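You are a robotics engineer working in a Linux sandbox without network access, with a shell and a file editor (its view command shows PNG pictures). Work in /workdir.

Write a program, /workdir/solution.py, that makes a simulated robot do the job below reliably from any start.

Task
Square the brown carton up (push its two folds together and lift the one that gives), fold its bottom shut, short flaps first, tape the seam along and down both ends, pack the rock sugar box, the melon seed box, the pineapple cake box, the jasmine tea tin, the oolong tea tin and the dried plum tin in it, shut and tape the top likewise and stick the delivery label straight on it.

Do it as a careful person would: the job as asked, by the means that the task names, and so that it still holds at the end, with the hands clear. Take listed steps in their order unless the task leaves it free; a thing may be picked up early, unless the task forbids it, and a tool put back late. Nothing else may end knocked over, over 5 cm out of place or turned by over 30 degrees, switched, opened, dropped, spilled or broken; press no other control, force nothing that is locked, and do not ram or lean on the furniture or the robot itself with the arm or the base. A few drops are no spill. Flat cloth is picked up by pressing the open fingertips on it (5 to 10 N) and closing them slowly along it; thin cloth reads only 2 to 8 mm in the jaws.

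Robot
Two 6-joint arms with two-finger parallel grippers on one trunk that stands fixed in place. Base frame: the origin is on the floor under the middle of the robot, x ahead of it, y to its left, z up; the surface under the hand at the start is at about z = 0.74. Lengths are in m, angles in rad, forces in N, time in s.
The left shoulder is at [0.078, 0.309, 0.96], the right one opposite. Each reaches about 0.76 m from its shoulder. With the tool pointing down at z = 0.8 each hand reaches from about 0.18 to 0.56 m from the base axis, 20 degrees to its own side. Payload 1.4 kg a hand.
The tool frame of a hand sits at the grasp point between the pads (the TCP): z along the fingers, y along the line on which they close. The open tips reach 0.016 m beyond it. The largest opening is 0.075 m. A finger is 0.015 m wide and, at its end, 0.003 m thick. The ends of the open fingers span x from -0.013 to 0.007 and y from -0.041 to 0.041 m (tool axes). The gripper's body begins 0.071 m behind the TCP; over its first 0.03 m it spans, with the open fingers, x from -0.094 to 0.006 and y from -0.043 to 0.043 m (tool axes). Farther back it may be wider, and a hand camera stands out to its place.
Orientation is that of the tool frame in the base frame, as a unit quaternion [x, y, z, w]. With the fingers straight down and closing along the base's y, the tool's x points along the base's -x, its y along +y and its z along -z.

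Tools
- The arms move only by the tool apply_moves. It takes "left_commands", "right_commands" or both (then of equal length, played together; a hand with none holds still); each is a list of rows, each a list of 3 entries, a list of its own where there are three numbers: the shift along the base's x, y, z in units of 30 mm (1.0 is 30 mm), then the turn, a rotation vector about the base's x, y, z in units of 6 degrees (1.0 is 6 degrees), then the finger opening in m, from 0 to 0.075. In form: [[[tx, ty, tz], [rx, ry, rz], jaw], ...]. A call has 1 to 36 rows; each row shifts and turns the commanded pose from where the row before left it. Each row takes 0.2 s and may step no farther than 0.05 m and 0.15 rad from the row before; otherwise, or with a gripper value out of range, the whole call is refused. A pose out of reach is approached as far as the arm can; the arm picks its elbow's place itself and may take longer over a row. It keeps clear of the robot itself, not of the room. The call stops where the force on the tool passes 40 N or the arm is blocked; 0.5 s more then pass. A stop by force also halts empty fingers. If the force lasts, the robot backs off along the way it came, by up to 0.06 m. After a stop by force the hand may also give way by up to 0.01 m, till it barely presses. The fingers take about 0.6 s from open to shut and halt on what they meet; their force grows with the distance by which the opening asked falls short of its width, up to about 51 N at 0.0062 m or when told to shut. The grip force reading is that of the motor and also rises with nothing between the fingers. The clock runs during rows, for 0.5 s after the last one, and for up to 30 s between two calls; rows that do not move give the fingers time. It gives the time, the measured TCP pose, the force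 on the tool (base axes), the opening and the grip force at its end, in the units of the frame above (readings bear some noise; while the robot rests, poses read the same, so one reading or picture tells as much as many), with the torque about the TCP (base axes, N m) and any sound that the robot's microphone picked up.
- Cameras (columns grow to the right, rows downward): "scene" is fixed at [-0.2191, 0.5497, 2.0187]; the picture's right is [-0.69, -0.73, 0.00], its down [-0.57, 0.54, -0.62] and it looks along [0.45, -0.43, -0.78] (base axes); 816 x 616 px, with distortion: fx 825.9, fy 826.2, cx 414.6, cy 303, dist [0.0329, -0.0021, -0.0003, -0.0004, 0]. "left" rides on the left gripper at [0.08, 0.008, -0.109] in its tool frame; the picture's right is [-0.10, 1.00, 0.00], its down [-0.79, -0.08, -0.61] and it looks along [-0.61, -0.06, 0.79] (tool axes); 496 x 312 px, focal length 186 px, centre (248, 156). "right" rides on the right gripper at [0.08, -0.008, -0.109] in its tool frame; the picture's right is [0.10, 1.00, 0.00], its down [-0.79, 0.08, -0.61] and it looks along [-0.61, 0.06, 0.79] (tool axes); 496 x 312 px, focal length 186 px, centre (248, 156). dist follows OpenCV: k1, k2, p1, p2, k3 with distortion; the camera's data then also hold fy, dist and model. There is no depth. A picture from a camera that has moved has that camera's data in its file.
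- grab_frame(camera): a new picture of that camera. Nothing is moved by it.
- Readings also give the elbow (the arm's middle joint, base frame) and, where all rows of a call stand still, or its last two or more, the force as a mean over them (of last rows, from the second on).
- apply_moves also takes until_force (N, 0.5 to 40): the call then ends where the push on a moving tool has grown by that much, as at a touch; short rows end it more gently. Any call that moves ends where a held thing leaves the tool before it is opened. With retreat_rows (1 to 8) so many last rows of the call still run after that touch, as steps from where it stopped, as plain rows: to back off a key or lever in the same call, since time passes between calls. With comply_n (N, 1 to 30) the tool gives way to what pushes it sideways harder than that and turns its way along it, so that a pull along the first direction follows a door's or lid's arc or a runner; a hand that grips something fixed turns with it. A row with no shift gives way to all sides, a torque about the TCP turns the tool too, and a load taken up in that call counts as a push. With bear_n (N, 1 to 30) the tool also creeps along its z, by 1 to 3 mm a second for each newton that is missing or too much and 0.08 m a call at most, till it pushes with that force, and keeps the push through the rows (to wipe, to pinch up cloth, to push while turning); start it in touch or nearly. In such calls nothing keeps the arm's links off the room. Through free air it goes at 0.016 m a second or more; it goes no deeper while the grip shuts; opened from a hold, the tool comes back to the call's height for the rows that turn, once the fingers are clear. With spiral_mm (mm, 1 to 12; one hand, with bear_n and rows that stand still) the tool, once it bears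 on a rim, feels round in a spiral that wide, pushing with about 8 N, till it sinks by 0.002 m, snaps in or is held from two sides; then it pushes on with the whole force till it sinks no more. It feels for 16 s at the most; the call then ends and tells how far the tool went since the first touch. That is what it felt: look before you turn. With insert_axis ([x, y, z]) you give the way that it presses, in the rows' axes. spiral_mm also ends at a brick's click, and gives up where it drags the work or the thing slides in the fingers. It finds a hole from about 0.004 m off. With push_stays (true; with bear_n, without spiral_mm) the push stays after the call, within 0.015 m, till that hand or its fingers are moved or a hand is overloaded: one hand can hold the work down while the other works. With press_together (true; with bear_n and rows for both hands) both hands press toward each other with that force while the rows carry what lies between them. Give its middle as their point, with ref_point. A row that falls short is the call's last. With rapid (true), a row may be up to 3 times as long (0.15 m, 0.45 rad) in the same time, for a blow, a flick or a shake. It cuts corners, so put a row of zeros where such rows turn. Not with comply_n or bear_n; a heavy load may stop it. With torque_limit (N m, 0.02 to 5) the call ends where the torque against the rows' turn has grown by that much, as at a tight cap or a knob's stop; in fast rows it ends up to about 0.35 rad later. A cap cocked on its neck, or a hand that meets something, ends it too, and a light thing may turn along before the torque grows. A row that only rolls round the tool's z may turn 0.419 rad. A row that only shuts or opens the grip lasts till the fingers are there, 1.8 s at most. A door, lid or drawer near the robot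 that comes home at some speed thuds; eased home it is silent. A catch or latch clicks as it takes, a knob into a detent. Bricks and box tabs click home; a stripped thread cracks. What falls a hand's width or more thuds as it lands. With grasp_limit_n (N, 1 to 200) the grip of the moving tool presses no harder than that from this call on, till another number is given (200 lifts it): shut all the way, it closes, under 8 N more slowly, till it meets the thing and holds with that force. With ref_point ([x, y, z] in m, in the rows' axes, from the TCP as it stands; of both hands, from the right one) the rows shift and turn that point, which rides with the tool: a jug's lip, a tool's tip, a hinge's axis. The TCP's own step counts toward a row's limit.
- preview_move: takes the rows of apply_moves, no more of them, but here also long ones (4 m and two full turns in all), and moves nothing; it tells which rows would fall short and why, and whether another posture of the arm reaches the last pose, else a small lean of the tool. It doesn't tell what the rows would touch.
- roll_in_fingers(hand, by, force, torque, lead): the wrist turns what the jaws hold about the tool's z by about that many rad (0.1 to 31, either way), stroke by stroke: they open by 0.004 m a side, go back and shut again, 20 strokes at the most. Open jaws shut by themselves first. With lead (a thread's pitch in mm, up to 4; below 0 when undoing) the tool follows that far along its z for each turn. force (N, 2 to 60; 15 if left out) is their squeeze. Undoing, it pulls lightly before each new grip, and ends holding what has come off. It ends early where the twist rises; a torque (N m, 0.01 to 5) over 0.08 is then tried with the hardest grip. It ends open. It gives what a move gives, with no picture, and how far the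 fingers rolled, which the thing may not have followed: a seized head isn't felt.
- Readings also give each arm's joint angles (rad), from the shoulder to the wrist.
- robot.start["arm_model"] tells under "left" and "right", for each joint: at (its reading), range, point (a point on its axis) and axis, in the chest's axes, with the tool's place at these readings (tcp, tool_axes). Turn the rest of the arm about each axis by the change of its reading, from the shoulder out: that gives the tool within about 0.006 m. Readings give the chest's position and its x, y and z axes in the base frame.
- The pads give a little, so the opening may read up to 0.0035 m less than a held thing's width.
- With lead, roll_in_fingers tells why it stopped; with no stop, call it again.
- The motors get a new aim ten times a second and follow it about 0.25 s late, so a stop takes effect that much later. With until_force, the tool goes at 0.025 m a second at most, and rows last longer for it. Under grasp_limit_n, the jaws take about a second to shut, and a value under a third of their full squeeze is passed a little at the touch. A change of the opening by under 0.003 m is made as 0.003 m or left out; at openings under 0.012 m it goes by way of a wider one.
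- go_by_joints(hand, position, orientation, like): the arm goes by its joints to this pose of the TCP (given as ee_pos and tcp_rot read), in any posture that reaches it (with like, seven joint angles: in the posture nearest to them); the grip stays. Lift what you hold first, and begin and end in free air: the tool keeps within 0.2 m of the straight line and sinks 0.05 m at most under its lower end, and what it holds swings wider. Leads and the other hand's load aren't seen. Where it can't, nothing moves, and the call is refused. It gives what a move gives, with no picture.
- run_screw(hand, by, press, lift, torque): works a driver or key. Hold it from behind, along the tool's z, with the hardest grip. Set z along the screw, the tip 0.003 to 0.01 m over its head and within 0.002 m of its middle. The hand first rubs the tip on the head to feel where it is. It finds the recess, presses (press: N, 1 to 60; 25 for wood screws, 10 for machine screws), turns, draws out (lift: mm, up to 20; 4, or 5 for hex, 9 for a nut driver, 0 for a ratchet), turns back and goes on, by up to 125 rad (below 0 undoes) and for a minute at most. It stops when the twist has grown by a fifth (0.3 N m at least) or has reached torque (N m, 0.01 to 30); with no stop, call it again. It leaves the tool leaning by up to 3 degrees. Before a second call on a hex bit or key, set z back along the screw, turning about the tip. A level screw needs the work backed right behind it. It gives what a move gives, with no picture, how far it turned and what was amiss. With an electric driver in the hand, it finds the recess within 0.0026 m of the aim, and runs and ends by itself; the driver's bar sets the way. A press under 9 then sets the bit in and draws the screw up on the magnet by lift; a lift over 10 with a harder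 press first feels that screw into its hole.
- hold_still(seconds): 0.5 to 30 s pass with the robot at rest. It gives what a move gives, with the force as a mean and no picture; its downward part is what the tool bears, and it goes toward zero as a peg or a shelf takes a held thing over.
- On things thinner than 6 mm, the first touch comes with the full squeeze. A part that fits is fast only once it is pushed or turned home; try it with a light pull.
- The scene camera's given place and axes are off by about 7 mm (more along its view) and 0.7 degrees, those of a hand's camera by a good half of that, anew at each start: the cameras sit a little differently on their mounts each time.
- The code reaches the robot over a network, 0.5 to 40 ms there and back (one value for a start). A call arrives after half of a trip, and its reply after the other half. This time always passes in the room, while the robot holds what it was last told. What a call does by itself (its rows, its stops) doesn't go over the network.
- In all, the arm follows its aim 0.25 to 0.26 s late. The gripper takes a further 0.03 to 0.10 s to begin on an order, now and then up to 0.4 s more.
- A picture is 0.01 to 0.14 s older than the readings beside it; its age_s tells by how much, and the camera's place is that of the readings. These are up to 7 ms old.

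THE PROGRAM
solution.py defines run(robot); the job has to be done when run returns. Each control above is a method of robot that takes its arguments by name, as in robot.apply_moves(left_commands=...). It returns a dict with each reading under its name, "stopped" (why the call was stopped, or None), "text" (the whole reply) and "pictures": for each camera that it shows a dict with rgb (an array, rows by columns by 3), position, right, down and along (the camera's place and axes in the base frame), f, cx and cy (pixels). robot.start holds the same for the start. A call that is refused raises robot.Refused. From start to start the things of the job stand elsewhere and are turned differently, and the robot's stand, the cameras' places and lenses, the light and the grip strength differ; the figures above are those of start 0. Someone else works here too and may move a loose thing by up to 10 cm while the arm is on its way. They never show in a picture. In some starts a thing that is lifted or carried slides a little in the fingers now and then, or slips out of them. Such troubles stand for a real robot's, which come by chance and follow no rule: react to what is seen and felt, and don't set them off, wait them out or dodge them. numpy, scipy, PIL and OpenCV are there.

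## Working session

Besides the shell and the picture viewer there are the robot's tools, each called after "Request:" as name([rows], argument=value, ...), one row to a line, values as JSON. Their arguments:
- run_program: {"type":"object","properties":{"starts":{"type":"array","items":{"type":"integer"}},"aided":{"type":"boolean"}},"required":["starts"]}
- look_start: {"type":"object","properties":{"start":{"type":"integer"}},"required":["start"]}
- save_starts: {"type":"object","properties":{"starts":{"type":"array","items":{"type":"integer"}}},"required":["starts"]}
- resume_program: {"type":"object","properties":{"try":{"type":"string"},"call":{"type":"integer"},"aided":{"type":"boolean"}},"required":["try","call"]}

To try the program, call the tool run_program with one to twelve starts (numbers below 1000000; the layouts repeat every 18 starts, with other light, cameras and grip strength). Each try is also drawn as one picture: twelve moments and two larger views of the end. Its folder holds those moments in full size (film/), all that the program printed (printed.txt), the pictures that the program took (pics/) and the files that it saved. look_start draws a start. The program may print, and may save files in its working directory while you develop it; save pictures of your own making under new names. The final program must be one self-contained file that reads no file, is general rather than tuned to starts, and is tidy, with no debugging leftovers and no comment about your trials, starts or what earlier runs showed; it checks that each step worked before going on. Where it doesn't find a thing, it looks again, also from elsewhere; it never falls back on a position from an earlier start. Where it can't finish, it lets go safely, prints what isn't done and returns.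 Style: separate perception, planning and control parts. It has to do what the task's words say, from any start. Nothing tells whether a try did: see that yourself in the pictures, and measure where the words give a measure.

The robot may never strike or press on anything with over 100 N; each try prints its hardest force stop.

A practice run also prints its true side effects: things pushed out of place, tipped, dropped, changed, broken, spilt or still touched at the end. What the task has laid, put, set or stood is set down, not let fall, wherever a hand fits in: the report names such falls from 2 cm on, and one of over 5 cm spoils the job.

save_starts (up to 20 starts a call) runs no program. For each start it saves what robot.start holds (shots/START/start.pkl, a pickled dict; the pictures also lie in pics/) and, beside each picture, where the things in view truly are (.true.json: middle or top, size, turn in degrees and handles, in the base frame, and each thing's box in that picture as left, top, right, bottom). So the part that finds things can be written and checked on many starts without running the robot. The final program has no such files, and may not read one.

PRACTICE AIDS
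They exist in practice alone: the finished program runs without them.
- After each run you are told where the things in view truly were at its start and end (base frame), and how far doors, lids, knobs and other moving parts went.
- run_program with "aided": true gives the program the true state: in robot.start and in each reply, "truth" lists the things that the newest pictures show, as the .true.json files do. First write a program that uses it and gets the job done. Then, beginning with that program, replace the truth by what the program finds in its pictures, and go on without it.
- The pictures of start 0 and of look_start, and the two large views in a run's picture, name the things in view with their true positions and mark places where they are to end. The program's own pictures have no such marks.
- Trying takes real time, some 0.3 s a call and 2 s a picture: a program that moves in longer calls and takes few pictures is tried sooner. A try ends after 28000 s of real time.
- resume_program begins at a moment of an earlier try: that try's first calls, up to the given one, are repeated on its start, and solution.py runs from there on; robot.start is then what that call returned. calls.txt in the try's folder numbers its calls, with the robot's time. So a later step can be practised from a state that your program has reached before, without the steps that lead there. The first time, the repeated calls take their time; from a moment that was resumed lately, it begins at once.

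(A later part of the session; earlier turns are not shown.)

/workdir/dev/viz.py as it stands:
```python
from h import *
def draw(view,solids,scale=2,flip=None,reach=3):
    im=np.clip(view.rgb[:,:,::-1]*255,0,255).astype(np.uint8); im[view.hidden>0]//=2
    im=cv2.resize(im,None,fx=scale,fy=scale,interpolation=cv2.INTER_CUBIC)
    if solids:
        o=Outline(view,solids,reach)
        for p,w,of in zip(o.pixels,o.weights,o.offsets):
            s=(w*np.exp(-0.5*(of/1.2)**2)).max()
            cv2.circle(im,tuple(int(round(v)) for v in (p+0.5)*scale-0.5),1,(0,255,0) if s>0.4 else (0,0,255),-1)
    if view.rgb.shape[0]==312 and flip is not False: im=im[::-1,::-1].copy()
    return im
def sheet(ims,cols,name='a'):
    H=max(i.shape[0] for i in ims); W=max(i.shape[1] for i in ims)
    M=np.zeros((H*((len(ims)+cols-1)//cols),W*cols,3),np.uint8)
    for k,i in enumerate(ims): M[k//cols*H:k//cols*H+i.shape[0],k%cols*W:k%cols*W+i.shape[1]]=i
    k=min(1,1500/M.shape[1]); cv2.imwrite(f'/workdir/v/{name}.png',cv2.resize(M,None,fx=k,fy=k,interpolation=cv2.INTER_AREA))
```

```bash
cd /workdir; ls runs/118_start66 runs/118_start66/film; cat dev/sv.py; cat src/f2_flaps.py; cat src/f1_carton.py
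```

```text
runs/118_start66:
0.pkl
1.pkl
2.pkl
3.pkl
cal.pkl
calls.txt
film
film.png
log.txt
pics
printed.txt
solution.py
trouble.pkl
views.pkl

runs/118_start66/film:
00_0s.png
01_64s.png
02_106s.png
03_188s.png
04_274s.png
05_384s.png
06_463s.png
07_516s.png
08_560s.png
09_603s.png
10_648s.png
11_681s.png
"""sheet of a run's views: sv.py RUN cols [indices]"""
from viz import *
V=views(sys.argv[1]); idx=[int(i) for i in sys.argv[3:]] or range(len(V))
ims=[]
for i in idx:
    n,c,v,th,T=V[i]; im=np.clip(v.rgb[:,:,::-1]*255,0,255).astype(np.uint8)
    im=im[::-1,::-1].copy() if c!='scene' else cv2.resize(im[100:500,90:726],(496,312),interpolation=cv2.INTER_AREA)
    cv2.putText(im,f'{i} {n} {c}',(3,14),0,0.45,(0,255,255)); ims.append(im)
sheet(ims,int(sys.argv[2])); print(len(V))
# ======================================================================================
# Planning: the flaps
# ======================================================================================

# A flap's angle, with the push on a short flap or the torque on a long one that takes it there.
SHORT_PUSH = [(0, 1), (10, 3), (20, 4), (30, 5), (45, 5), (60, 5), (75, 5), (92, 5), (110, 5), (125, 5), (135, 6)]
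LONG_TWIST = [(0, 0), (10, 0.3), (20, 0.45), (35, 0.4), (50, 0.3), (65, 0.28), (80, 0.27)]


def on_flap(carton, side, waypoint, angle=None):
    """A waypoint that is given for an upright flap, turned with that flap."""
    hinge, way, _ = carton.hinge(side)
    return waypoint.turned(turn(way, -(carton.flaps[side] if angle is None else angle)), hinge)


def bracing(carton, hand):
    """Ways to steady the carton by its near flap: the legs that take hold and those that let go.

    The flap is held a little outward, so that the short flaps don't catch on its ends.
    """
    for pitch, flip in itertools.product((50, 70, 35, 95), (0, 180)):
        along = SIDE[hand] * carton.along
        upright = Waypoint(carton.hinge(NEAR)[0] + 0.05 * Z - 0.06 * along, aim(azimuth(along), pitch, flip), 0.05)
        grasp, hold = on_flap(carton, NEAR, upright), replace(on_flap(carton, NEAR, upright, -2), jaw=0)
        above = grasp.turned(turn(carton.along, 12), grasp.p).shifted(0.052 * Z - 0.02 * along)
        yield ([reach(hand, above), move(hand, grasp), pinch_card(hand, grasp),
                move(hand, hold, exact=True), move(hand, replace(hold, force=-3 * Z), rows=3)],
               [move(hand, hold, replace(grasp, jaw=0), rows=2), release(hand, grasp), move(hand, above)])


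def folding_short(carton, side, farthest):
    """Ways to push a short flap in with the hand on its side, near the wall that the other hand steadies."""
    square = replace(carton, shear=90)
    result = riding_wall(square, carton).with_flaps(**{side: 0.6 * farthest})
    for (take_hold, let_go), slant in itertools.product(bracing(carton, OTHER[side]), (20, 30, None)):
        def pushing(angle, push, lean=None, radius=0.06):
            stance = riding_wall(replace(carton, shear=np.interp(angle, [0, 30], [carton.shear, 90])), carton)
            hinge, way, into = stance.hinge(side)
            out, onward = cos(angle) * Z + sin(angle) * into, cos(angle) * into - sin(angle) * Z
            aside = np.interp(angle, [30, 75], [0.04, 0]) if slant is None else np.interp(angle, [45, 75], [0.05, 0.026])
            tip = hinge + SIDE[side] * aside * way + radius * out - 0.005 * onward
            lean = np.interp(angle, [30, 60, 110], [30, 18, 4]) if lean is None else lean
            if slant is None:
                return fingertip(tip - 0.006 * onward, aim(azimuth(SIDE[side] * carton.along), 68 - 0.8 * lean), push * onward)
            return fingertip(tip, inward(side, carton.yaw, lean, slant - np.interp(angle, [40, 90], [0, 15])), push * onward)

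        yield [*take_hold, reach(side, pushing(-30, 0, 30, 0.095)),
               move(side, pushing(-20, 0), after=result.with_flaps(**{side: farthest})),
               move(side, *(pushing(*stage) for stage in SHORT_PUSH if stage[0] <= 45), rows=4, slack=0.035),
               move(side, *(pushing(*stage) for stage in SHORT_PUSH if 45 < stage[0] <= farthest), rows=4, hold=7),
               move(side, *(pushing(angle, 0) for angle in (100, 70, 40) if angle < farthest),
                    pushing(25, 0, 30, 0.1), rows=2, after=result),
               *let_go]


def riding_wall(carton, before):
    """The carton shifted so that its near wall is where it was before."""
    return replace(carton, place=carton.place + before.wall(NEAR)[0] - carton.wall(NEAR)[0])


def keeping_down(carton):
    """Ways for the right fingertip to keep the right flap down: the legs that press it, and the one that leaves it."""
    hinge, _, into = carton.hinge(RIGHT)
    first = min(carton.flaps[RIGHT], 75)
    for flip, pitch in ((0, 85), (180, 60), (0, 70), (180, 80)):
        def down(angle, push, up=0.0):
            return pressing(hinge - 0.036 * carton.across + 0.052 * (cos(angle) * Z + sin(angle) * into) + (0.002 + up) * Z,
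                            aim(carton.yaw + flip, pitch), push)

        yield ([reach(RIGHT, down(first, 0, 0.075)),
                move(RIGHT, down(first, 0, 0.012), down((first + 95) / 2, 1.8), down(95, 3), rows=4,
                     after=carton.with_flaps(right=88))],
               [move(RIGHT, down(85, 0), down(first, 0, 0.075), rows=3)])


def folding_long(carton, side):
    """Ways to pinch a long flap at its left end and fold it; the hand lies so flat that it passes the other one.

    The right flap is kept down while the first long flap goes over it.
    """
    hinge, way, _ = carton.hinge(side)
    aids = keeping_down(carton) if side == FAR else [([], [])]
    for (press, leave), pitch in itertools.product(aids, (6, 12, 0)):
        grasp = Waypoint(hinge - 0.095 * carton.along + 0.046 * Z, aim(carton.yaw, pitch), 0.04)

        def folded(angle, torque=0.0, push=3.0 if carton.taped else 5.0, jaw=0.0):
            return replace(on_flap(carton, side, grasp, angle), jaw=jaw, force=-push * Z, point=hinge, torque=-torque * way)

        def state(angle):
            return carton.with_flaps(**{side: angle, RIGHT: 88})

        taken, loose = on_flap(carton, side, grasp), folded(50, 0, 0, 0.025)
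        stages = [stage for stage in LONG_TWIST if stage[0] >= min(carton.flaps[side] - 5, 80)]
        yield [reach(LEFT, taken.shifted(0.03 * Z - 0.06 * carton.along)),
               move(LEFT, taken.shifted(0.004 * Z - 0.045 * carton.along), exact=True), move(LEFT, taken, slack=0.012),
               pinch_card(LEFT, taken), *press,
               *(move(LEFT, folded(*stage), rows=4, hold=12 * (stage is stages[-1]), width=(0.0005, 0.008), slack=0.02,
                      after=state(stage[0])) for stage in stages),
               move(LEFT, replace(loose, jaw=0), rows=6, after=state(50)), release(LEFT, loose),
               move(LEFT, loose.shifted(0.005 * Z - 0.05 * carton.along), loose.shifted(0.05 * Z - 0.06 * carton.along),
                    after=state(46)), *leave]
# ======================================================================================
# Planning: opening the carton and moving it about
# ======================================================================================

# The angle of the right wall, and the pushes on its fold, inward and down, that take it there.
SQUEEZE = [(2, 15, 0), (4, 25, 0.5), (6, 29, 1.5), (10, 27, 2.7), (15, 24, 4), (20, 19, 5), (30, 14, 5), (42, 11, 6),
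           (54, 8, 6.5), (66, 6.5, 8), (78, 5, 9), (90, 3, 12), (100, 1.2, 12)]
OVERBEND = [(110, 0, 10), (122, 0, 8), (130, 0, 7), (137, 0, 7)]
FLAT = 2                                    # the angle at which the flat carton lies
CAUGHT = 20                                 # from this angle on the open fingers can catch the right fold


def between(a, b, step=0.03):
    """A thing on its way from one place to another, the ends included."""
    spin = wrap(b.yaw - a.yaw)
    count = 2 + int(max(norm(b.place - a.place) / step, abs(spin) / 10))
    return [replace(a, place=a.place + (b.place - a.place) * t, yaw=a.yaw + spin * t) for t in np.linspace(0, 1, count)]


def passing(a, b):
    """How the carton may come to rest on its way from one place and shape to another."""
    if a.lying != b.lying:
        return [b]
    if isinstance(b, FlatCarton):
        return between(a, b)
    a = a.opened(15) if isinstance(a, FlatCarton) else a
    first, last = (np.minimum([c.shear, *c.flaps.values()], [100] + [90] * 4) for c in (a, b))
    count = max(len(between(a, b)), 2 + int(np.abs(last - first).max() / 11))
    return [replace(b, place=place, yaw=yaw, shear=shear, flaps=dict(zip(b.flaps, flaps))) for place, yaw, (shear, *flaps)
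            in zip(*(np.linspace(*ends, count) for ends in ((a.place, b.place), (a.yaw, b.yaw), (first, last))))]


def moved_to(thing, goal):
    return replace(thing, place=goal.place, yaw=goal.yaw)


def riding(waypoint, a, b):
    """A waypoint that goes along with a thing from one place to another."""
    return waypoint.turned(turn(Z, b.yaw - a.yaw), a.place).shifted(b.place - a.place)


def inward(hand, yaw, lean, slant):
    """Tool frame with the fingers down, leaning toward the other hand along yaw and slanting away from the robot."""
    return aim(yaw + 90, 90 - slant) @ turn(X, SIDE[hand] * lean)


def outward(hand, point, pitch):
    """Tool frame with the fingers pointing straight away from the arm's base."""
    return aim(azimuth(point - arm_base(hand)), pitch)


def sliding(flat, goal):
    """Ways to slide the flat carton to a goal, with a fingertip bearing on each half."""
    pairs = [((-0.15, 0), (0.15, 0)), ((-0.11, 0), (0.11, 0)), ((-0.165, -0.09), (0.12, 0)), ((-0.15, 0), (0.15, 0.08))]
    for spots, *pitches in itertools.product(pairs, *[(72, GRIPPING_PITCH)] * 2):
        def at(c, bear=0.0, up=0.0, drag=0.0):
            pair = {}
            for hand, spot, pitch in zip(SIDE, spots, pitches):
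                point, first, last = (f.place + turn(Z, f.yaw) @ vec(*spot, 0) for f in (c, flat, goal))
                pair[hand] = replace(pressing(point + (flat.size[2] + up) * Z, outward(hand, point, pitch), 0),
                                     force=drag * (last - first) / max(0.02, norm(last - first)) - bear * Z)
            return pair

        yield [*(reach(hand, at(flat, up=0.07)[hand]) for hand in SIDE),
               both(at(flat, up=0.01)), both(at(flat, 5), rows=3),
               both(*(at(c, 5, drag=3.2) for c in between(flat, goal)), speed=0.05, rows=2, level=True, after=goal),
               both(at(goal), at(goal, up=0.07), rows=3)]


def astride(foot, along, R, angle, push=0.0, bear=0.0):
    """The open hand astride the right fold: one fingertip bears on the top wall, the other pushes from outside."""
    wall, jaw = 2 * HALF_WIDTH, 0.065
    top = BOARD + wall * sin(angle)
    up = top - jaw * R[2, 1]
    out = max(wall * cos(angle) - (top - up) * (R[:, 2] @ along) / R[2, 2], up * cos(angle) / sin(angle))
    outer = foot + (out + BOARD / 2) * along + up * Z
    return replace(pressing(outer + jaw / 2 * R[:, 1], R, 0, jaw), force=-push * along - bear * Z,
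                   point=at_height(outer + jaw * R[:, 1], outer[2]))


def squaring(carton):
    """Ways to push the two folds together, lift the right one and bend the creases well past square.

    The left fingertip is planted beside the left fold. The shut right hand starts the right fold on its way,
    with the edge of its tips right on the crease, where the flat carton gives best; then it catches the fold
    between its open fingers, to bear it over. The carton may stand open at the start.
    """
    flat, shear = carton.flattened(), max(FLAT, carton.shear)
    along, ahead = heading(flat.yaw), heading(flat.yaw + 90)
    swept = (standing_block(flat.place - 0.02 * along, (0.41, flat.size[1], 0.16), flat.yaw),
             standing_block(flat.fold(LEFT) - 0.055 * along, (0.11, flat.size[1], 0.11), flat.yaw, TABLE + 0.05))
    for offset, slant in itertools.product((0, -0.03, 0.03), (0, 12)):
        foot = flat.fold(RIGHT) - 0.149 * along + offset * ahead

        def stopping(angle, push=0.0):
            R = inward(LEFT, flat.yaw, np.interp(angle, [30, 90], [32, 42]), slant + 7)
            return replace(pressing(flat.fold(LEFT) - 0.008 * along + offset * ahead, R, 0),
                           force=0.9 * push * along - (3 + push / 3) * (push > 0) * Z)

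        def lifting(angle, push=0.0, bear=0.0):
            R = inward(RIGHT, flat.yaw, 22 if shear < 5 else 10, slant + max(0, angle - 10) / 6)
            up = 0.15 * sin(angle) + (0.002 if shear < 5 else -0.005)
            return fingertip(foot + (0.15 * cos(angle) + 0.003) * along + up * Z, R, -push * along - bear * Z)

        def bending(angle, *forces):
            return astride(foot, along, inward(RIGHT, flat.yaw, 22, slant + 15), angle, *forces)

        def squeezing(right, first, last, after):
            stages = [(first, 3, 2 * (first > FLAT))] + [stage for stage in SQUEEZE if first <= stage[0] <= last]
            return both(*({LEFT: stopping(*stage[:2]), RIGHT: right(*stage)} for stage in stages), rows=4, after=after)

        caught = max(CAUGHT, shear - 8)
        catching = bending(caught).shifted(0.008 * along)
        beside = {LEFT: stopping(shear).shifted(0.008 * Z), RIGHT: catching.shifted(0.05 * Z)}
        starting = []
        if shear < CAUGHT:
            touching = pressing(foot + 0.168 * along, lifting(shear).R, 4)
            starting = [move(RIGHT, touching, rows=4, feels=True),
                        move(RIGHT, lifting(shear).shifted((0.012 + shear / 4000) * along), rows=2, exact=True),
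                        replace(squeezing(lifting, shear, 78, flat.opened(78)), hold=1),
                        both(*({LEFT: stopping(angle, 3), RIGHT: lifting(angle).shifted(gap * along)}
                               for angle, gap in ((60, 0), (42, 0.005), (30, 0.025))), rows=2, after=flat.opened(30)),
                        move(RIGHT, lifting(30).shifted(0.025 * along + 0.06 * Z), beside[RIGHT].shifted(0.02 * Z))]
            beside[RIGHT] = touching.shifted(0.012 * Z, force=NONE)
        yield [*(reach(hand, beside[hand].shifted(0.07 * Z)) for hand in SIDE), both(beside, exact=True, swept=swept),
               *starting, move(RIGHT, catching, after=flat.opened(caught)), squeezing(bending, caught, 100, flat.opened(100)),
               move(LEFT, *(stopping(100).shifted(up * Z - out * along) for up, out in ((0.004, 0), (0.05, 0.035), (0.19, 0.06)))),
               move(RIGHT, *(bending(*stage) for stage in OVERBEND), rows=4, hold=12, after=flat.opened(135)),
               move(RIGHT, bending(125, 0, 4), bending(110, 0, 3), bending(100, 0, 2), bending(93),
                    bending(93).shifted(0.06 * Z + 0.03 * along), rows=3, after=flat.opened(90))]


def dragging(carton, goal):
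    """Ways to pinch an upright long flap and slide the carton to a goal."""
    way = between(carton, goal)
    for pitch, along, side, flip, hand in itertools.product((85, 65, 45), (0, -0.06, 0.06), LONG_FLAPS, (0, 180), SIDE):
        if carton.flaps[side] < 20:
            grasp = on_flap(carton, side, Waypoint(carton.hinge(side)[0] + (FLAP - 0.015) * Z + along * carton.along,
                                                   aim(carton.yaw + flip, pitch), 0.04))
            end = riding(grasp, carton, goal)
            yield [reach(hand, grasp.shifted(0.07 * Z)), move(hand, grasp), pinch_card(hand, grasp),
                   move(hand, *(replace(riding(grasp, carton, c), jaw=0, force=0.5 * Z) for c in way), speed=0.06,
                        level=True, after=goal, swept=[c.hull() for c in way[1:]]),
                   release(hand, end), move(hand, end.shifted(0.07 * Z))]


def at_end(hand, point, yaw, lean, slant, push=0.0, gap=0.0, lift=0.0):
    """A hand with its fingertips at its end of the carton, in line with a point in the carton's middle."""
    return fingertip(point - SIDE[hand] * (HALF_LENGTH + 0.005 + gap) * heading(yaw), inward(hand, yaw, lean, slant),
                     SIDE[hand] * push * heading(yaw) + lift * Z)


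def skew(carton):
    """An untaped carton tends to fold up again; fingertips that are so far out of line hold it square."""
    return 0 if carton.taped or carton.is_shut() else 0.007


def shoving(carton, goal):
    """Ways to slide the carton to a goal between the fingertips of both hands."""
    way, height = between(carton, goal), carton.middle()[2] - TABLE + 0.01
    push = 7 if carton.taped and not carton.lying else 4.5
    leans = (35, 22) if carton.lying or min(carton.flaps[side] for side in SHORT_FLAPS) < 30 else (30, 20, 12)

    def handiest(hand, arm):
        def room(stance):
            return min(0.25, *(arm.aims(at_end(hand, c.point(up=height), c.yaw, *stance, push))[1] for c in (carton, goal)))

        return sorted(itertools.product(leans, (20, 0, 35, 50)), key=room, reverse=True)[:4]

    for stances in itertools.product(*(handiest(hand, Arm(hand)) for hand in SIDE)):
        def at(c, share, gap=0.0, back=0.0):
            pair = {hand: at_end(hand, c.point(up=height) - SIDE[hand] * skew(c) * c.axes()[:, 1], c.yaw, *stance,
                                 share * push, gap) for hand, stance in zip(SIDE, stances)}
            return {hand: w.shifted(-back * w.R[:, 2]) for hand, w in pair.items()}

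        yield [*(reach(hand, at(carton, 0, 0.016, 0.05)[hand]) for hand in SIDE),
               both(at(carton, 0, 0.014), at(carton, 1), rows=3),
               both(*(at(c, 1) for c in way), at(goal, 1), rows=2, level=True, after=goal, swept=[c.hull() for c in way[1:]]),
               both(at(goal, 0, 0.014), at(goal, 0, 0.016, 0.05), rows=2)]


def shifting(carton, goal):
    """Ways to slide the carton to a goal, whatever its shape."""
    if isinstance(carton, FlatCarton):
        return sliding(carton, goal)
    return itertools.chain(() if carton.lying else dragging(carton, goal), shoving(carton, goal))


def rolling(carton):
    """Ways to take the carton between the fingertips at its centre of mass and roll it over its far edge.

    The hands lift it and turn it through most of the way in the air; the table takes it round the rest.
    """
    grip, hull = carton.balance() - 0.005 * carton.across, carton.hull()
    high, back = grip[2] - TABLE, ((hull.corners() - grip) @ carton.across).max()
    radius, start = math.hypot(back, high), azimuth((-back, high))
    after = replace(carton, lying=False) if carton.lying else replace(carton, lying=True, taped=True, flaps=UNFOLDED)
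    bear = 2 if after.taped else 1.5    # the open flaps take less
    for first, drift, lean in itertools.product((65, 55), (0, -0.02, -0.04), (42, 33)):
        def at(point, turned, push, gap=0.0, lift=0.0):
            off = skew(carton) * (cos(turned) * Z + sin(turned) * carton.across)
            return {hand: at_end(hand, point - SIDE[hand] * off, carton.yaw, lean, max(5, first - turned), push, gap, lift)
                    for hand in SIDE}

        def arc(turned):
            edge = at_height(grip, TABLE) + (drift - high) * carton.across
            return edge + radius * (cos(start - turned) * carton.across + sin(start - turned) * Z)

        def in_air(share):
            height = radius * max(sin(start - spin * share - ahead) for ahead in (-10, 5, 20)) + 0.01
            return at(at_height(grip + (arc(lands) - grip) * share, TABLE + height), spin * share, 9, lift=0.8)

        spin, lands, end = first - 5, first - 13, arc(90)
        after = replace(after, place=at_height(after.place + end - after.balance(), TABLE))
        over_edge = [at(arc(turned) - 0.003 * Z, max(spin, turned), 9, lift=-bear) for turned in (lands, (lands + 90) / 2, 90, 90)]
        upper = standing_block(grip + drift / 2 * carton.across, (0.23, 2 * radius, 0.2), carton.yaw, TABLE + 0.09)
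        yield [*(reach(hand, at(grip + 0.07 * Z, 15, 0, 0.035)[hand]) for hand in SIDE),
               both(at(grip, 0, 0, 0.012), exact=True),
               both(at(grip, 0, 3), at(grip, 0, 9), rows=3, slack=0.022),
               both(*map(in_air, np.linspace(0, 1, 6)), *over_edge, speed=0.06, rows=3, after=after,
                    swept=(upper, after.hull()), comfort=(spin - (start - 90) + 16) / 30),
               both(at(end, 90, 0), at(end, 90, 0, 0.015), rows=3),
               both(at(end + 0.07 * Z, first - 25, 0, 0.04))]
```

```bash
cd /workdir; cat dev/drv.py dev/dry.py
```

```text
"""drive the job's steps with checkpoints"""
from h import *
from cal import errs
def tstate(w):
    t=w.arms.robot.T; c=t.get('brown carton')
    if not c: return ''
    g=lambda n:t.get('brown carton '+n,{}).get('now',-1)
    return f"{np.round(np.array(c['centre'])*1e3).astype(int)} y{c['yaw']:.0f} t{c['tilt']} sh{g('left wall'):.0f} "+' '.join(e[0].upper()+''.join(f" {g(s+' '+e+' flap'):.0f}" for s in('left','right','front','back')) for e in('bottom','top'))
def belief(c):
    return f"{np.round(c.wall(NEAR)[0]*1e3).astype(int) if isinstance(c,Carton) else np.round((c.place-0.075*heading(c.yaw))*1e3).astype(int)} y{c.yaw:.0f} sh{c.shear:.0f} "+(' '.join(f'{v:.0f}' for v in c.flaps.values()) if isinstance(c,Carton) else '')
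def instrument(w,verbose):
    perform,inspect=w.perform,w.inspect
    def p(legs,name='carton'):
        at=[0,legs[0]]
        def each():
            for i,leg in enumerate(legs):
                at[:]=i,leg; yield leg
                if verbose and leg.speed and (verbose>1 or leg.after or leg.sound or leg.feels): print('  ',i,tstate(w),*[f"{h[0]} e{((w.arms.pose(h)[0]-c[-1].p)*1e3).round().astype(int)} F{w.arms.force(h).round().astype(int)}" for h,c in leg.chains.items()])
        try: perform(each(),name)
        except Trouble: i,leg=at; print('   at leg',i,'of',len(legs),tstate(w),*[((w.arms.pose(h)[0]-c[-1].p)*1e3).round() for h,c in leg.chains.items()],*[w.arms.width(h) for h in leg.chains]); raise
    def ins(*a,**k):
        c=inspect(*a,**k)
        if verbose: print('   saw',belief(c),'| true',tstate(w))
        return c
    w.perform,w.inspect=p,ins
    cal=full.calibrate
    def c(shots,things,touches=()):
        r=cal(shots,things,touches)
        if touches:
            f=lambda arm:np.round([1e3*(lowest_of_tips(*arm[h].pose(q))-TABLE) for h,q in touches],1)
            print('   touches',''.join(h[0] for h,q in touches),f(w.arms.arm),'->',f(r[0].arm),'\n   before',errs(things,w.arms.robot.T))
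            pickle.dump(([replace(s,view=replace(s.view,rgb=s.view.rgb.astype(np.float16))) for s in shots],things,touches,w.arms.robot.T),open('cal.pkl','wb'))
        return r
    full.calibrate=c
def save(w,name):
    keep={k:w.__dict__.pop(k) for k in ('perform','inspect','recover')}
    import io,contextlib
    with contextlib.redirect_stdout(io.StringIO()): wsave(w,name)
    w.__dict__.update(keep)
ALL='survey square_up stand_up fold_short_flaps tape turn_over pack fold_short_flaps tape put_gun_home stick_label let_go'.split()
def where(e): return ' < '.join(f'{f.name}:{f.lineno}' for f in traceback.extract_tb(e.__traceback__)[:0:-1] if 'full' in f.filename and f.name not in ('attempt','_play','follow','_call'))
def drive(robot,steps,start=None,verbose=1,tries=1,quiet=False):
    """steps: a list, or the index in ALL to go on from. Checkpoints are named by index then."""
    import contextlib
    if start and '{s}' in start: start=start.format(s=__import__('os').getcwd().split('start')[-1])
    w=wload(robot,start) if start else Job(Rec(robot)); watch(w); instrument(w,verbose)
    todo=[(str(i),s) for i,s in enumerate(ALL)][steps:] if isinstance(steps,int) else [((s if isinstance(s,str) else s.__name__).replace(' ','_'),s) for s in steps]
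    log=open('log.txt','w',buffering=1) if quiet else sys.stdout; end='DONE'; again=[]
    recover=w.recover
    def rec():
        again.append(w.arms.robot.n); print('   recover at call',w.arms.robot.n,tstate(w)); recover()
    w.recover=rec
    with contextlib.redirect_stdout(log):
      try:
        for name,step in todo:
            t0=time.process_time()
            if isinstance(step,str): n,*a=step.split(); w.attempt(getattr(w,n),*a,tries=tries)
            else: step(w,w.arms)
            save(w,name)
            print(name,step if isinstance(step,str) else '','call',w.arms.robot.n,f'cpu {time.process_time()-t0:.0f}',errs(w.things,w.arms.robot.T) if step=='survey' else tstate(w))
      except Trouble as e: end=f'TROUBLE in {name} {e} | {where(e)} call {w.arms.robot.n}'; save(w,'trouble')
      except Exception: end=''.join(traceback.format_exc().splitlines(True)[-4:])[-500:]+f' call {w.arms.robot.n}'; save(w,'trouble')
      finally: dump(w)
      if quiet: print(end)
    print(end,'recovered at',again)
"""run steps offline with perfect arms and eyes"""
from drv import *
def dry(w,log=None):
    a=w.arms; w.ratings=[]
    def put(h,q,jaw):
        p,M=ideal_pose(h,q); a.reply.update({h+'_ee_pos':p,h+'_tcp_rot':Rotation.from_matrix(M).as_quat(),h+'_joint angles':np.insert(q,2,0),h+'_width':jaw}); a.command[h]=(p,M,jaw)
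    def follow(speed=0,rows=0,**chains):
        for h,c in chains.items():
            for x in c: a._command_for(h,x)
            put(h,a.arm[h].joints(c[-1].p,c[-1].R)[0],c[-1].jaw)
    a.follow=follow; a.by_joints=lambda h,qs,jaw,sp:put(h,qs[-1],jaw); a.settle=a.wait=lambda *x:None; a.heard=lambda s:True
    perform=w.perform
    w.perform=lambda legs,*n:perform([replace(l,width=None) for l in legs],*n); w.attempt=lambda f,*x,**k:f(*x)
    def take(c):
        w.ratings.append(c.hand[0]+' '+c.good.name.split()[0]+'>'*c.packs); a.load[c.hand]=held(c.good,c.taking[1]); a.go(c.hand,replace(c.taking[0],jaw=0)); return (0,1)
    w.take=take
    def inspect(*g,**k): w.park(); return w.things['carton']
    w.inspect=inspect; w.find=lambda n,*x,**k:w.things[n]; w.refresh=lambda:None
    w.is_taped=lambda:True; w.is_there=lambda g:g.name!='label'; w.see_label=lambda:label_on(w.carton,-1); w.eyes.look=lambda c:None; full.colour_share=lambda *a:0
    m=w.manoeuvre
    def man(options,what,name='carton',floor=0.0):
        options=list(options); c=w.things[name]; r=w.planner(name).choose(options,c)[1]; w.ratings.append(f'{what}@{c.place[0]:.2f},{c.place[1]:.2f},{c.yaw:.0f}={r:.1f}'.replace('the ','').replace('0.','.')); m(options,what,name,floor)
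    def grip(h,jaw,limit=None): put(h,a.joints(h),jaw); return jaw
    a.grip=grip; a.limit_grip=lambda *x:None
    w.manoeuvre=man
    return w
ALL='square_up stand_up fold_short_flaps tape turn_over pack fold_short_flaps tape put_gun_home stick_label'.split()
def load(path):
    if not path.isdigit(): return oload(path.replace('@','087_start'))
    import off; w=off.world(int(path)); w.shapes=[]; w.gun_home=w.things['gun']; return w
def play(path,steps,quiet=False):
    w=dry(load(path)); t0=time.process_time()
    try:
        for s in steps or ALL: n,*x=s.split(); t1=time.process_time(); getattr(w,n)(*x); w.ratings+=[f'{n} {time.process_time()-t1:.0f}s =0']*(time.process_time()-t1>25)
    except Trouble as e: pickle.dump((w.things,w.packed,w.arms.load),open('/tmp/dry_'+path.split('/')[0].split('start')[-1]+'.pkl','wb')); w.ratings.append(f'TROUBLE {e} in {s} '+' < '.join(f.name for f in traceback.extract_tb(e.__traceback__)[:1:-1] if 'full' in f.filename))
    low=lambda r:'TROUBLE' in r or '=' in r and float(r.split('=')[1])<0.25
    print(path,'; '.join(r for r in w.ratings if not quiet or low(r)),f'| n {len(w.ratings)} cpu {time.process_time()-t0:.0f}',flush=True); return w
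def one(s): play(str(s),[],True)
if __name__=='__main__':
    if sys.argv[1]=='all':
        import multiprocessing; multiprocessing.Pool(2).map(one,[int(x) for x in sys.argv[2:]] or range(18),1)
    else: play(sys.argv[1],sys.argv[2:])
```

```bash
cd /workdir; export OMP_NUM_THREADS=1; python3 - <<'E'
import cv2,numpy as np,glob
fs=sorted(glob.glob('runs/118_start66/film/*.png'))
ims=[cv2.imread(f) for f in fs[7:12]]
print(ims[0].shape)
ims=[cv2.resize(i,(740,int(i.shape[0]*740/i.shape[1]))) for i in ims[:4]]
cv2.imwrite('v/a.png',np.vstack([np.hstack(ims[:2]),np.hstack(ims[2:4])]))
E
sed -n 195,215p runs/118_start66/calls.txt | cut -c1-200; cat src/e_travel.py | head -120
```

```text
(400, 640, 3)
195 467.8 s apply_moves
196 472.1 s apply_moves
197 473.0 s apply_moves
198 473.7 s apply_moves
199 474.4 s apply_moves
200 475.6 s apply_moves
201 477.1 s apply_moves
202 479.0 s apply_moves
203 481.9 s apply_moves
204 483.9 s apply_moves
205 484.8 s apply_moves
206 486.8 s apply_moves
207 487.7 s apply_moves
208 490.6 s apply_moves
209 491.5 s apply_moves
210 493.4 s apply_moves
211 497.8 s apply_moves
212 500.3 s apply_moves
213 500.3 s grab_frame
214 503.0 s apply_moves
215 503.0 s grab_frame
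# ======================================================================================
# Planning: free ways
# ======================================================================================

ROBOT_BODY = [standing_block(vec(0, 0), (0.31, 0.82, 0.9), foot=0), replace(MAST, half=MAST.half + 0.01), HEAD]
KEPT_OFF = [replace(block, half=block.half + 0.018) for block in ROBOT_BODY[:1]] + ROBOT_BODY[1:]   # nearer moves are refused
PARKED = vec(-0.55, -0.35, 1.55, 1.3, math.pi / 2, 0)
TRAVEL_MARGIN = 0.03


class Trouble(Exception):
    """A step didn't go as it should."""


def apart(balls, others):
    return (np.linalg.norm(balls[:, None, :3] - others[:, :3], axis=-1) - balls[:, 3:] - others[:, 3]).min()


def allowed(balls, others):
    """How far a commanded posture is from being refused for coming near the robot's trunk or its other arm."""
    balls = balls[:-4]
    return min((KEPT_OFF[0].distance(balls[:, :3]) - balls[:, 3]).min() + 0.003, apart(balls, others) + 0.008)


class Space:
    """What one arm has to keep clear of; its fingers and its load may touch the work."""

    def __init__(self, arm, blocks, others=None, load=None, work=()):
        self.arm, self.others, self.load, self.work = arm, others, load, len(work)
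        self.blocks = blocks = [*work, *blocks, *KEPT_OFF]
        self.middles = np.array([b.middle for b in blocks])
        self.halves = np.array([b.half for b in blocks])
        self.axes = np.array([b.axes for b in blocks])
        self.rounds = np.array([[b.is_round] for b in blocks])

    def clearance(self, q, jaw, fingers=True):
        """Least distance of the arm from anything; the fingers may be left out where they are to touch."""
        balls = self.arm.balls(q, jaw, self.load)[:-4]
        points, radii = balls[:, :3], balls[:, 3]
        gaps = box_distance((points[None] - self.middles[:, None]) @ self.axes, self.halves[:, None], self.rounds) - radii
        gaps[:self.work, :BOTH_FINGERS] = gaps[:self.work, BOTH_FINGERS + len(PALM_BALLS):-9] = 1
        heights = points[:, 2] - radii - TABLE
        heights[CAMERA_BALL] += 0.01    # the camera is flatter than its ball
        least = np.vstack([gaps, heights])[:, 0 if fingers else TIP_BALLS:].min()
        least = min(least, (np.linalg.norm(points[:-3] - arm_base(self.arm.hand), axis=1) - radii[:-3]).min() - 0.082)
        return least if self.others is None else min(least, apart(balls, self.others))


def plan_travel(space, start, goal, jaw):
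    """Joint postures from start to goal, with clear straight joint moves between them."""
    arm = space.arm
    ends = [(q, space.clearance(q, jaw) - 0.003) for q in (start, goal)]

    def is_clear(q):
        needed = min(TRAVEL_MARGIN, *(c + 0.04 * np.abs(q - end).max() for end, c in ends))
        return space.clearance(q, jaw) >= needed

    def is_free(a, b):
        steps = int(np.abs((b - a) * vec(1, 1, 1, 0.6, 0.6, 0.5)).max() / 0.025) + 2
        order = sorted(range(1, steps), key=lambda i: -(i & -i))
        return all(is_clear(a + (b - a) * i / steps) for i in order)

    if is_free(start, goal):
        return [start, goal]
    nodes = [start, goal, PARKED]
    for q in (start, goal):
        p, R = arm.pose(q)
        for back, up in ((0.04, 0), (0.08, 0), (0, 0.05), (0.04, 0.05), (0, 0.11), (0.08, 0.1), (0.04, 0.18)):
            via, room = arm.joints(p - back * R[:, 2] + up * Z, R)
            if room > 0.02:
                nodes.append(via)
        nodes += [q - vec(0, lift, 0, 0, 0, 0) for lift in (0.15, 0.35, 0.7)]
    chance = np.random.default_rng(0)
    blocked, free = {(0, 1), (1, 0)}, set()
    for spread in (0.0, 0.2, 0.35, 0.6):
        for _ in range(40 if spread else 0):
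            q = start + (goal - start) * chance.choice([0, 1, chance.random()]) + chance.normal(0, spread, 6)
            nodes.append(np.clip(q - vec(0, spread, 0, 0, 0, 0), JOINT_MIN + 0.2, JOINT_MAX - 0.2))
        nodes[2:] = [q for q in nodes[2:] if is_clear(q) and arm.joints(*arm.pose(q))[1] > 0]
        for _ in range(400):
            way = shortest_way(nodes, blocked)
            if way is None:
                break
            for a, b in zip(way, way[1:]):
                if (a, b) not in free and not is_free(nodes[a], nodes[b]):
                    blocked |= {(a, b), (b, a)}
                    break
                free.add((a, b))
            else:
                return [nodes[i] for i in way]
    raise Trouble(f'no free way for the {arm.hand} arm')


def shortest_way(nodes, blocked):
    """Indices of the shortest chain from node 0 to node 1 that uses no blocked pair."""
    nodes = np.array(nodes)
    lengths = np.linalg.norm(nodes[:, None] - nodes, axis=-1) + 0.1
    queue, done = [(0.0, 0.0, [0])], set()
    while queue:
        _, cost, way = heapq.heappop(queue)
        last = way[-1]
        if last == 1:
            return way
        if last not in done:
            done.add(last)
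            for i in range(len(nodes)):
                if i not in done and (last, i) not in blocked:
                    total = cost + lengths[last, i]
                    heapq.heappush(queue, (total + lengths[i, 1], total, way + [i]))
    return None


def merit(space, waypoints, fingers=False):
    """How comfortable a chain of waypoints is, in joint room and clearance; below 0 it can't be done."""
    worst = 1.0
    for w in waypoints:
        worst = min(worst, space.arm.aims(w, space.load)[1] / 0.3)
        if worst < 0:
            break
        worst = min(worst, space.clearance(space.arm.joints(w.p, w.R)[0], w.jaw, fingers) / 0.02)
```

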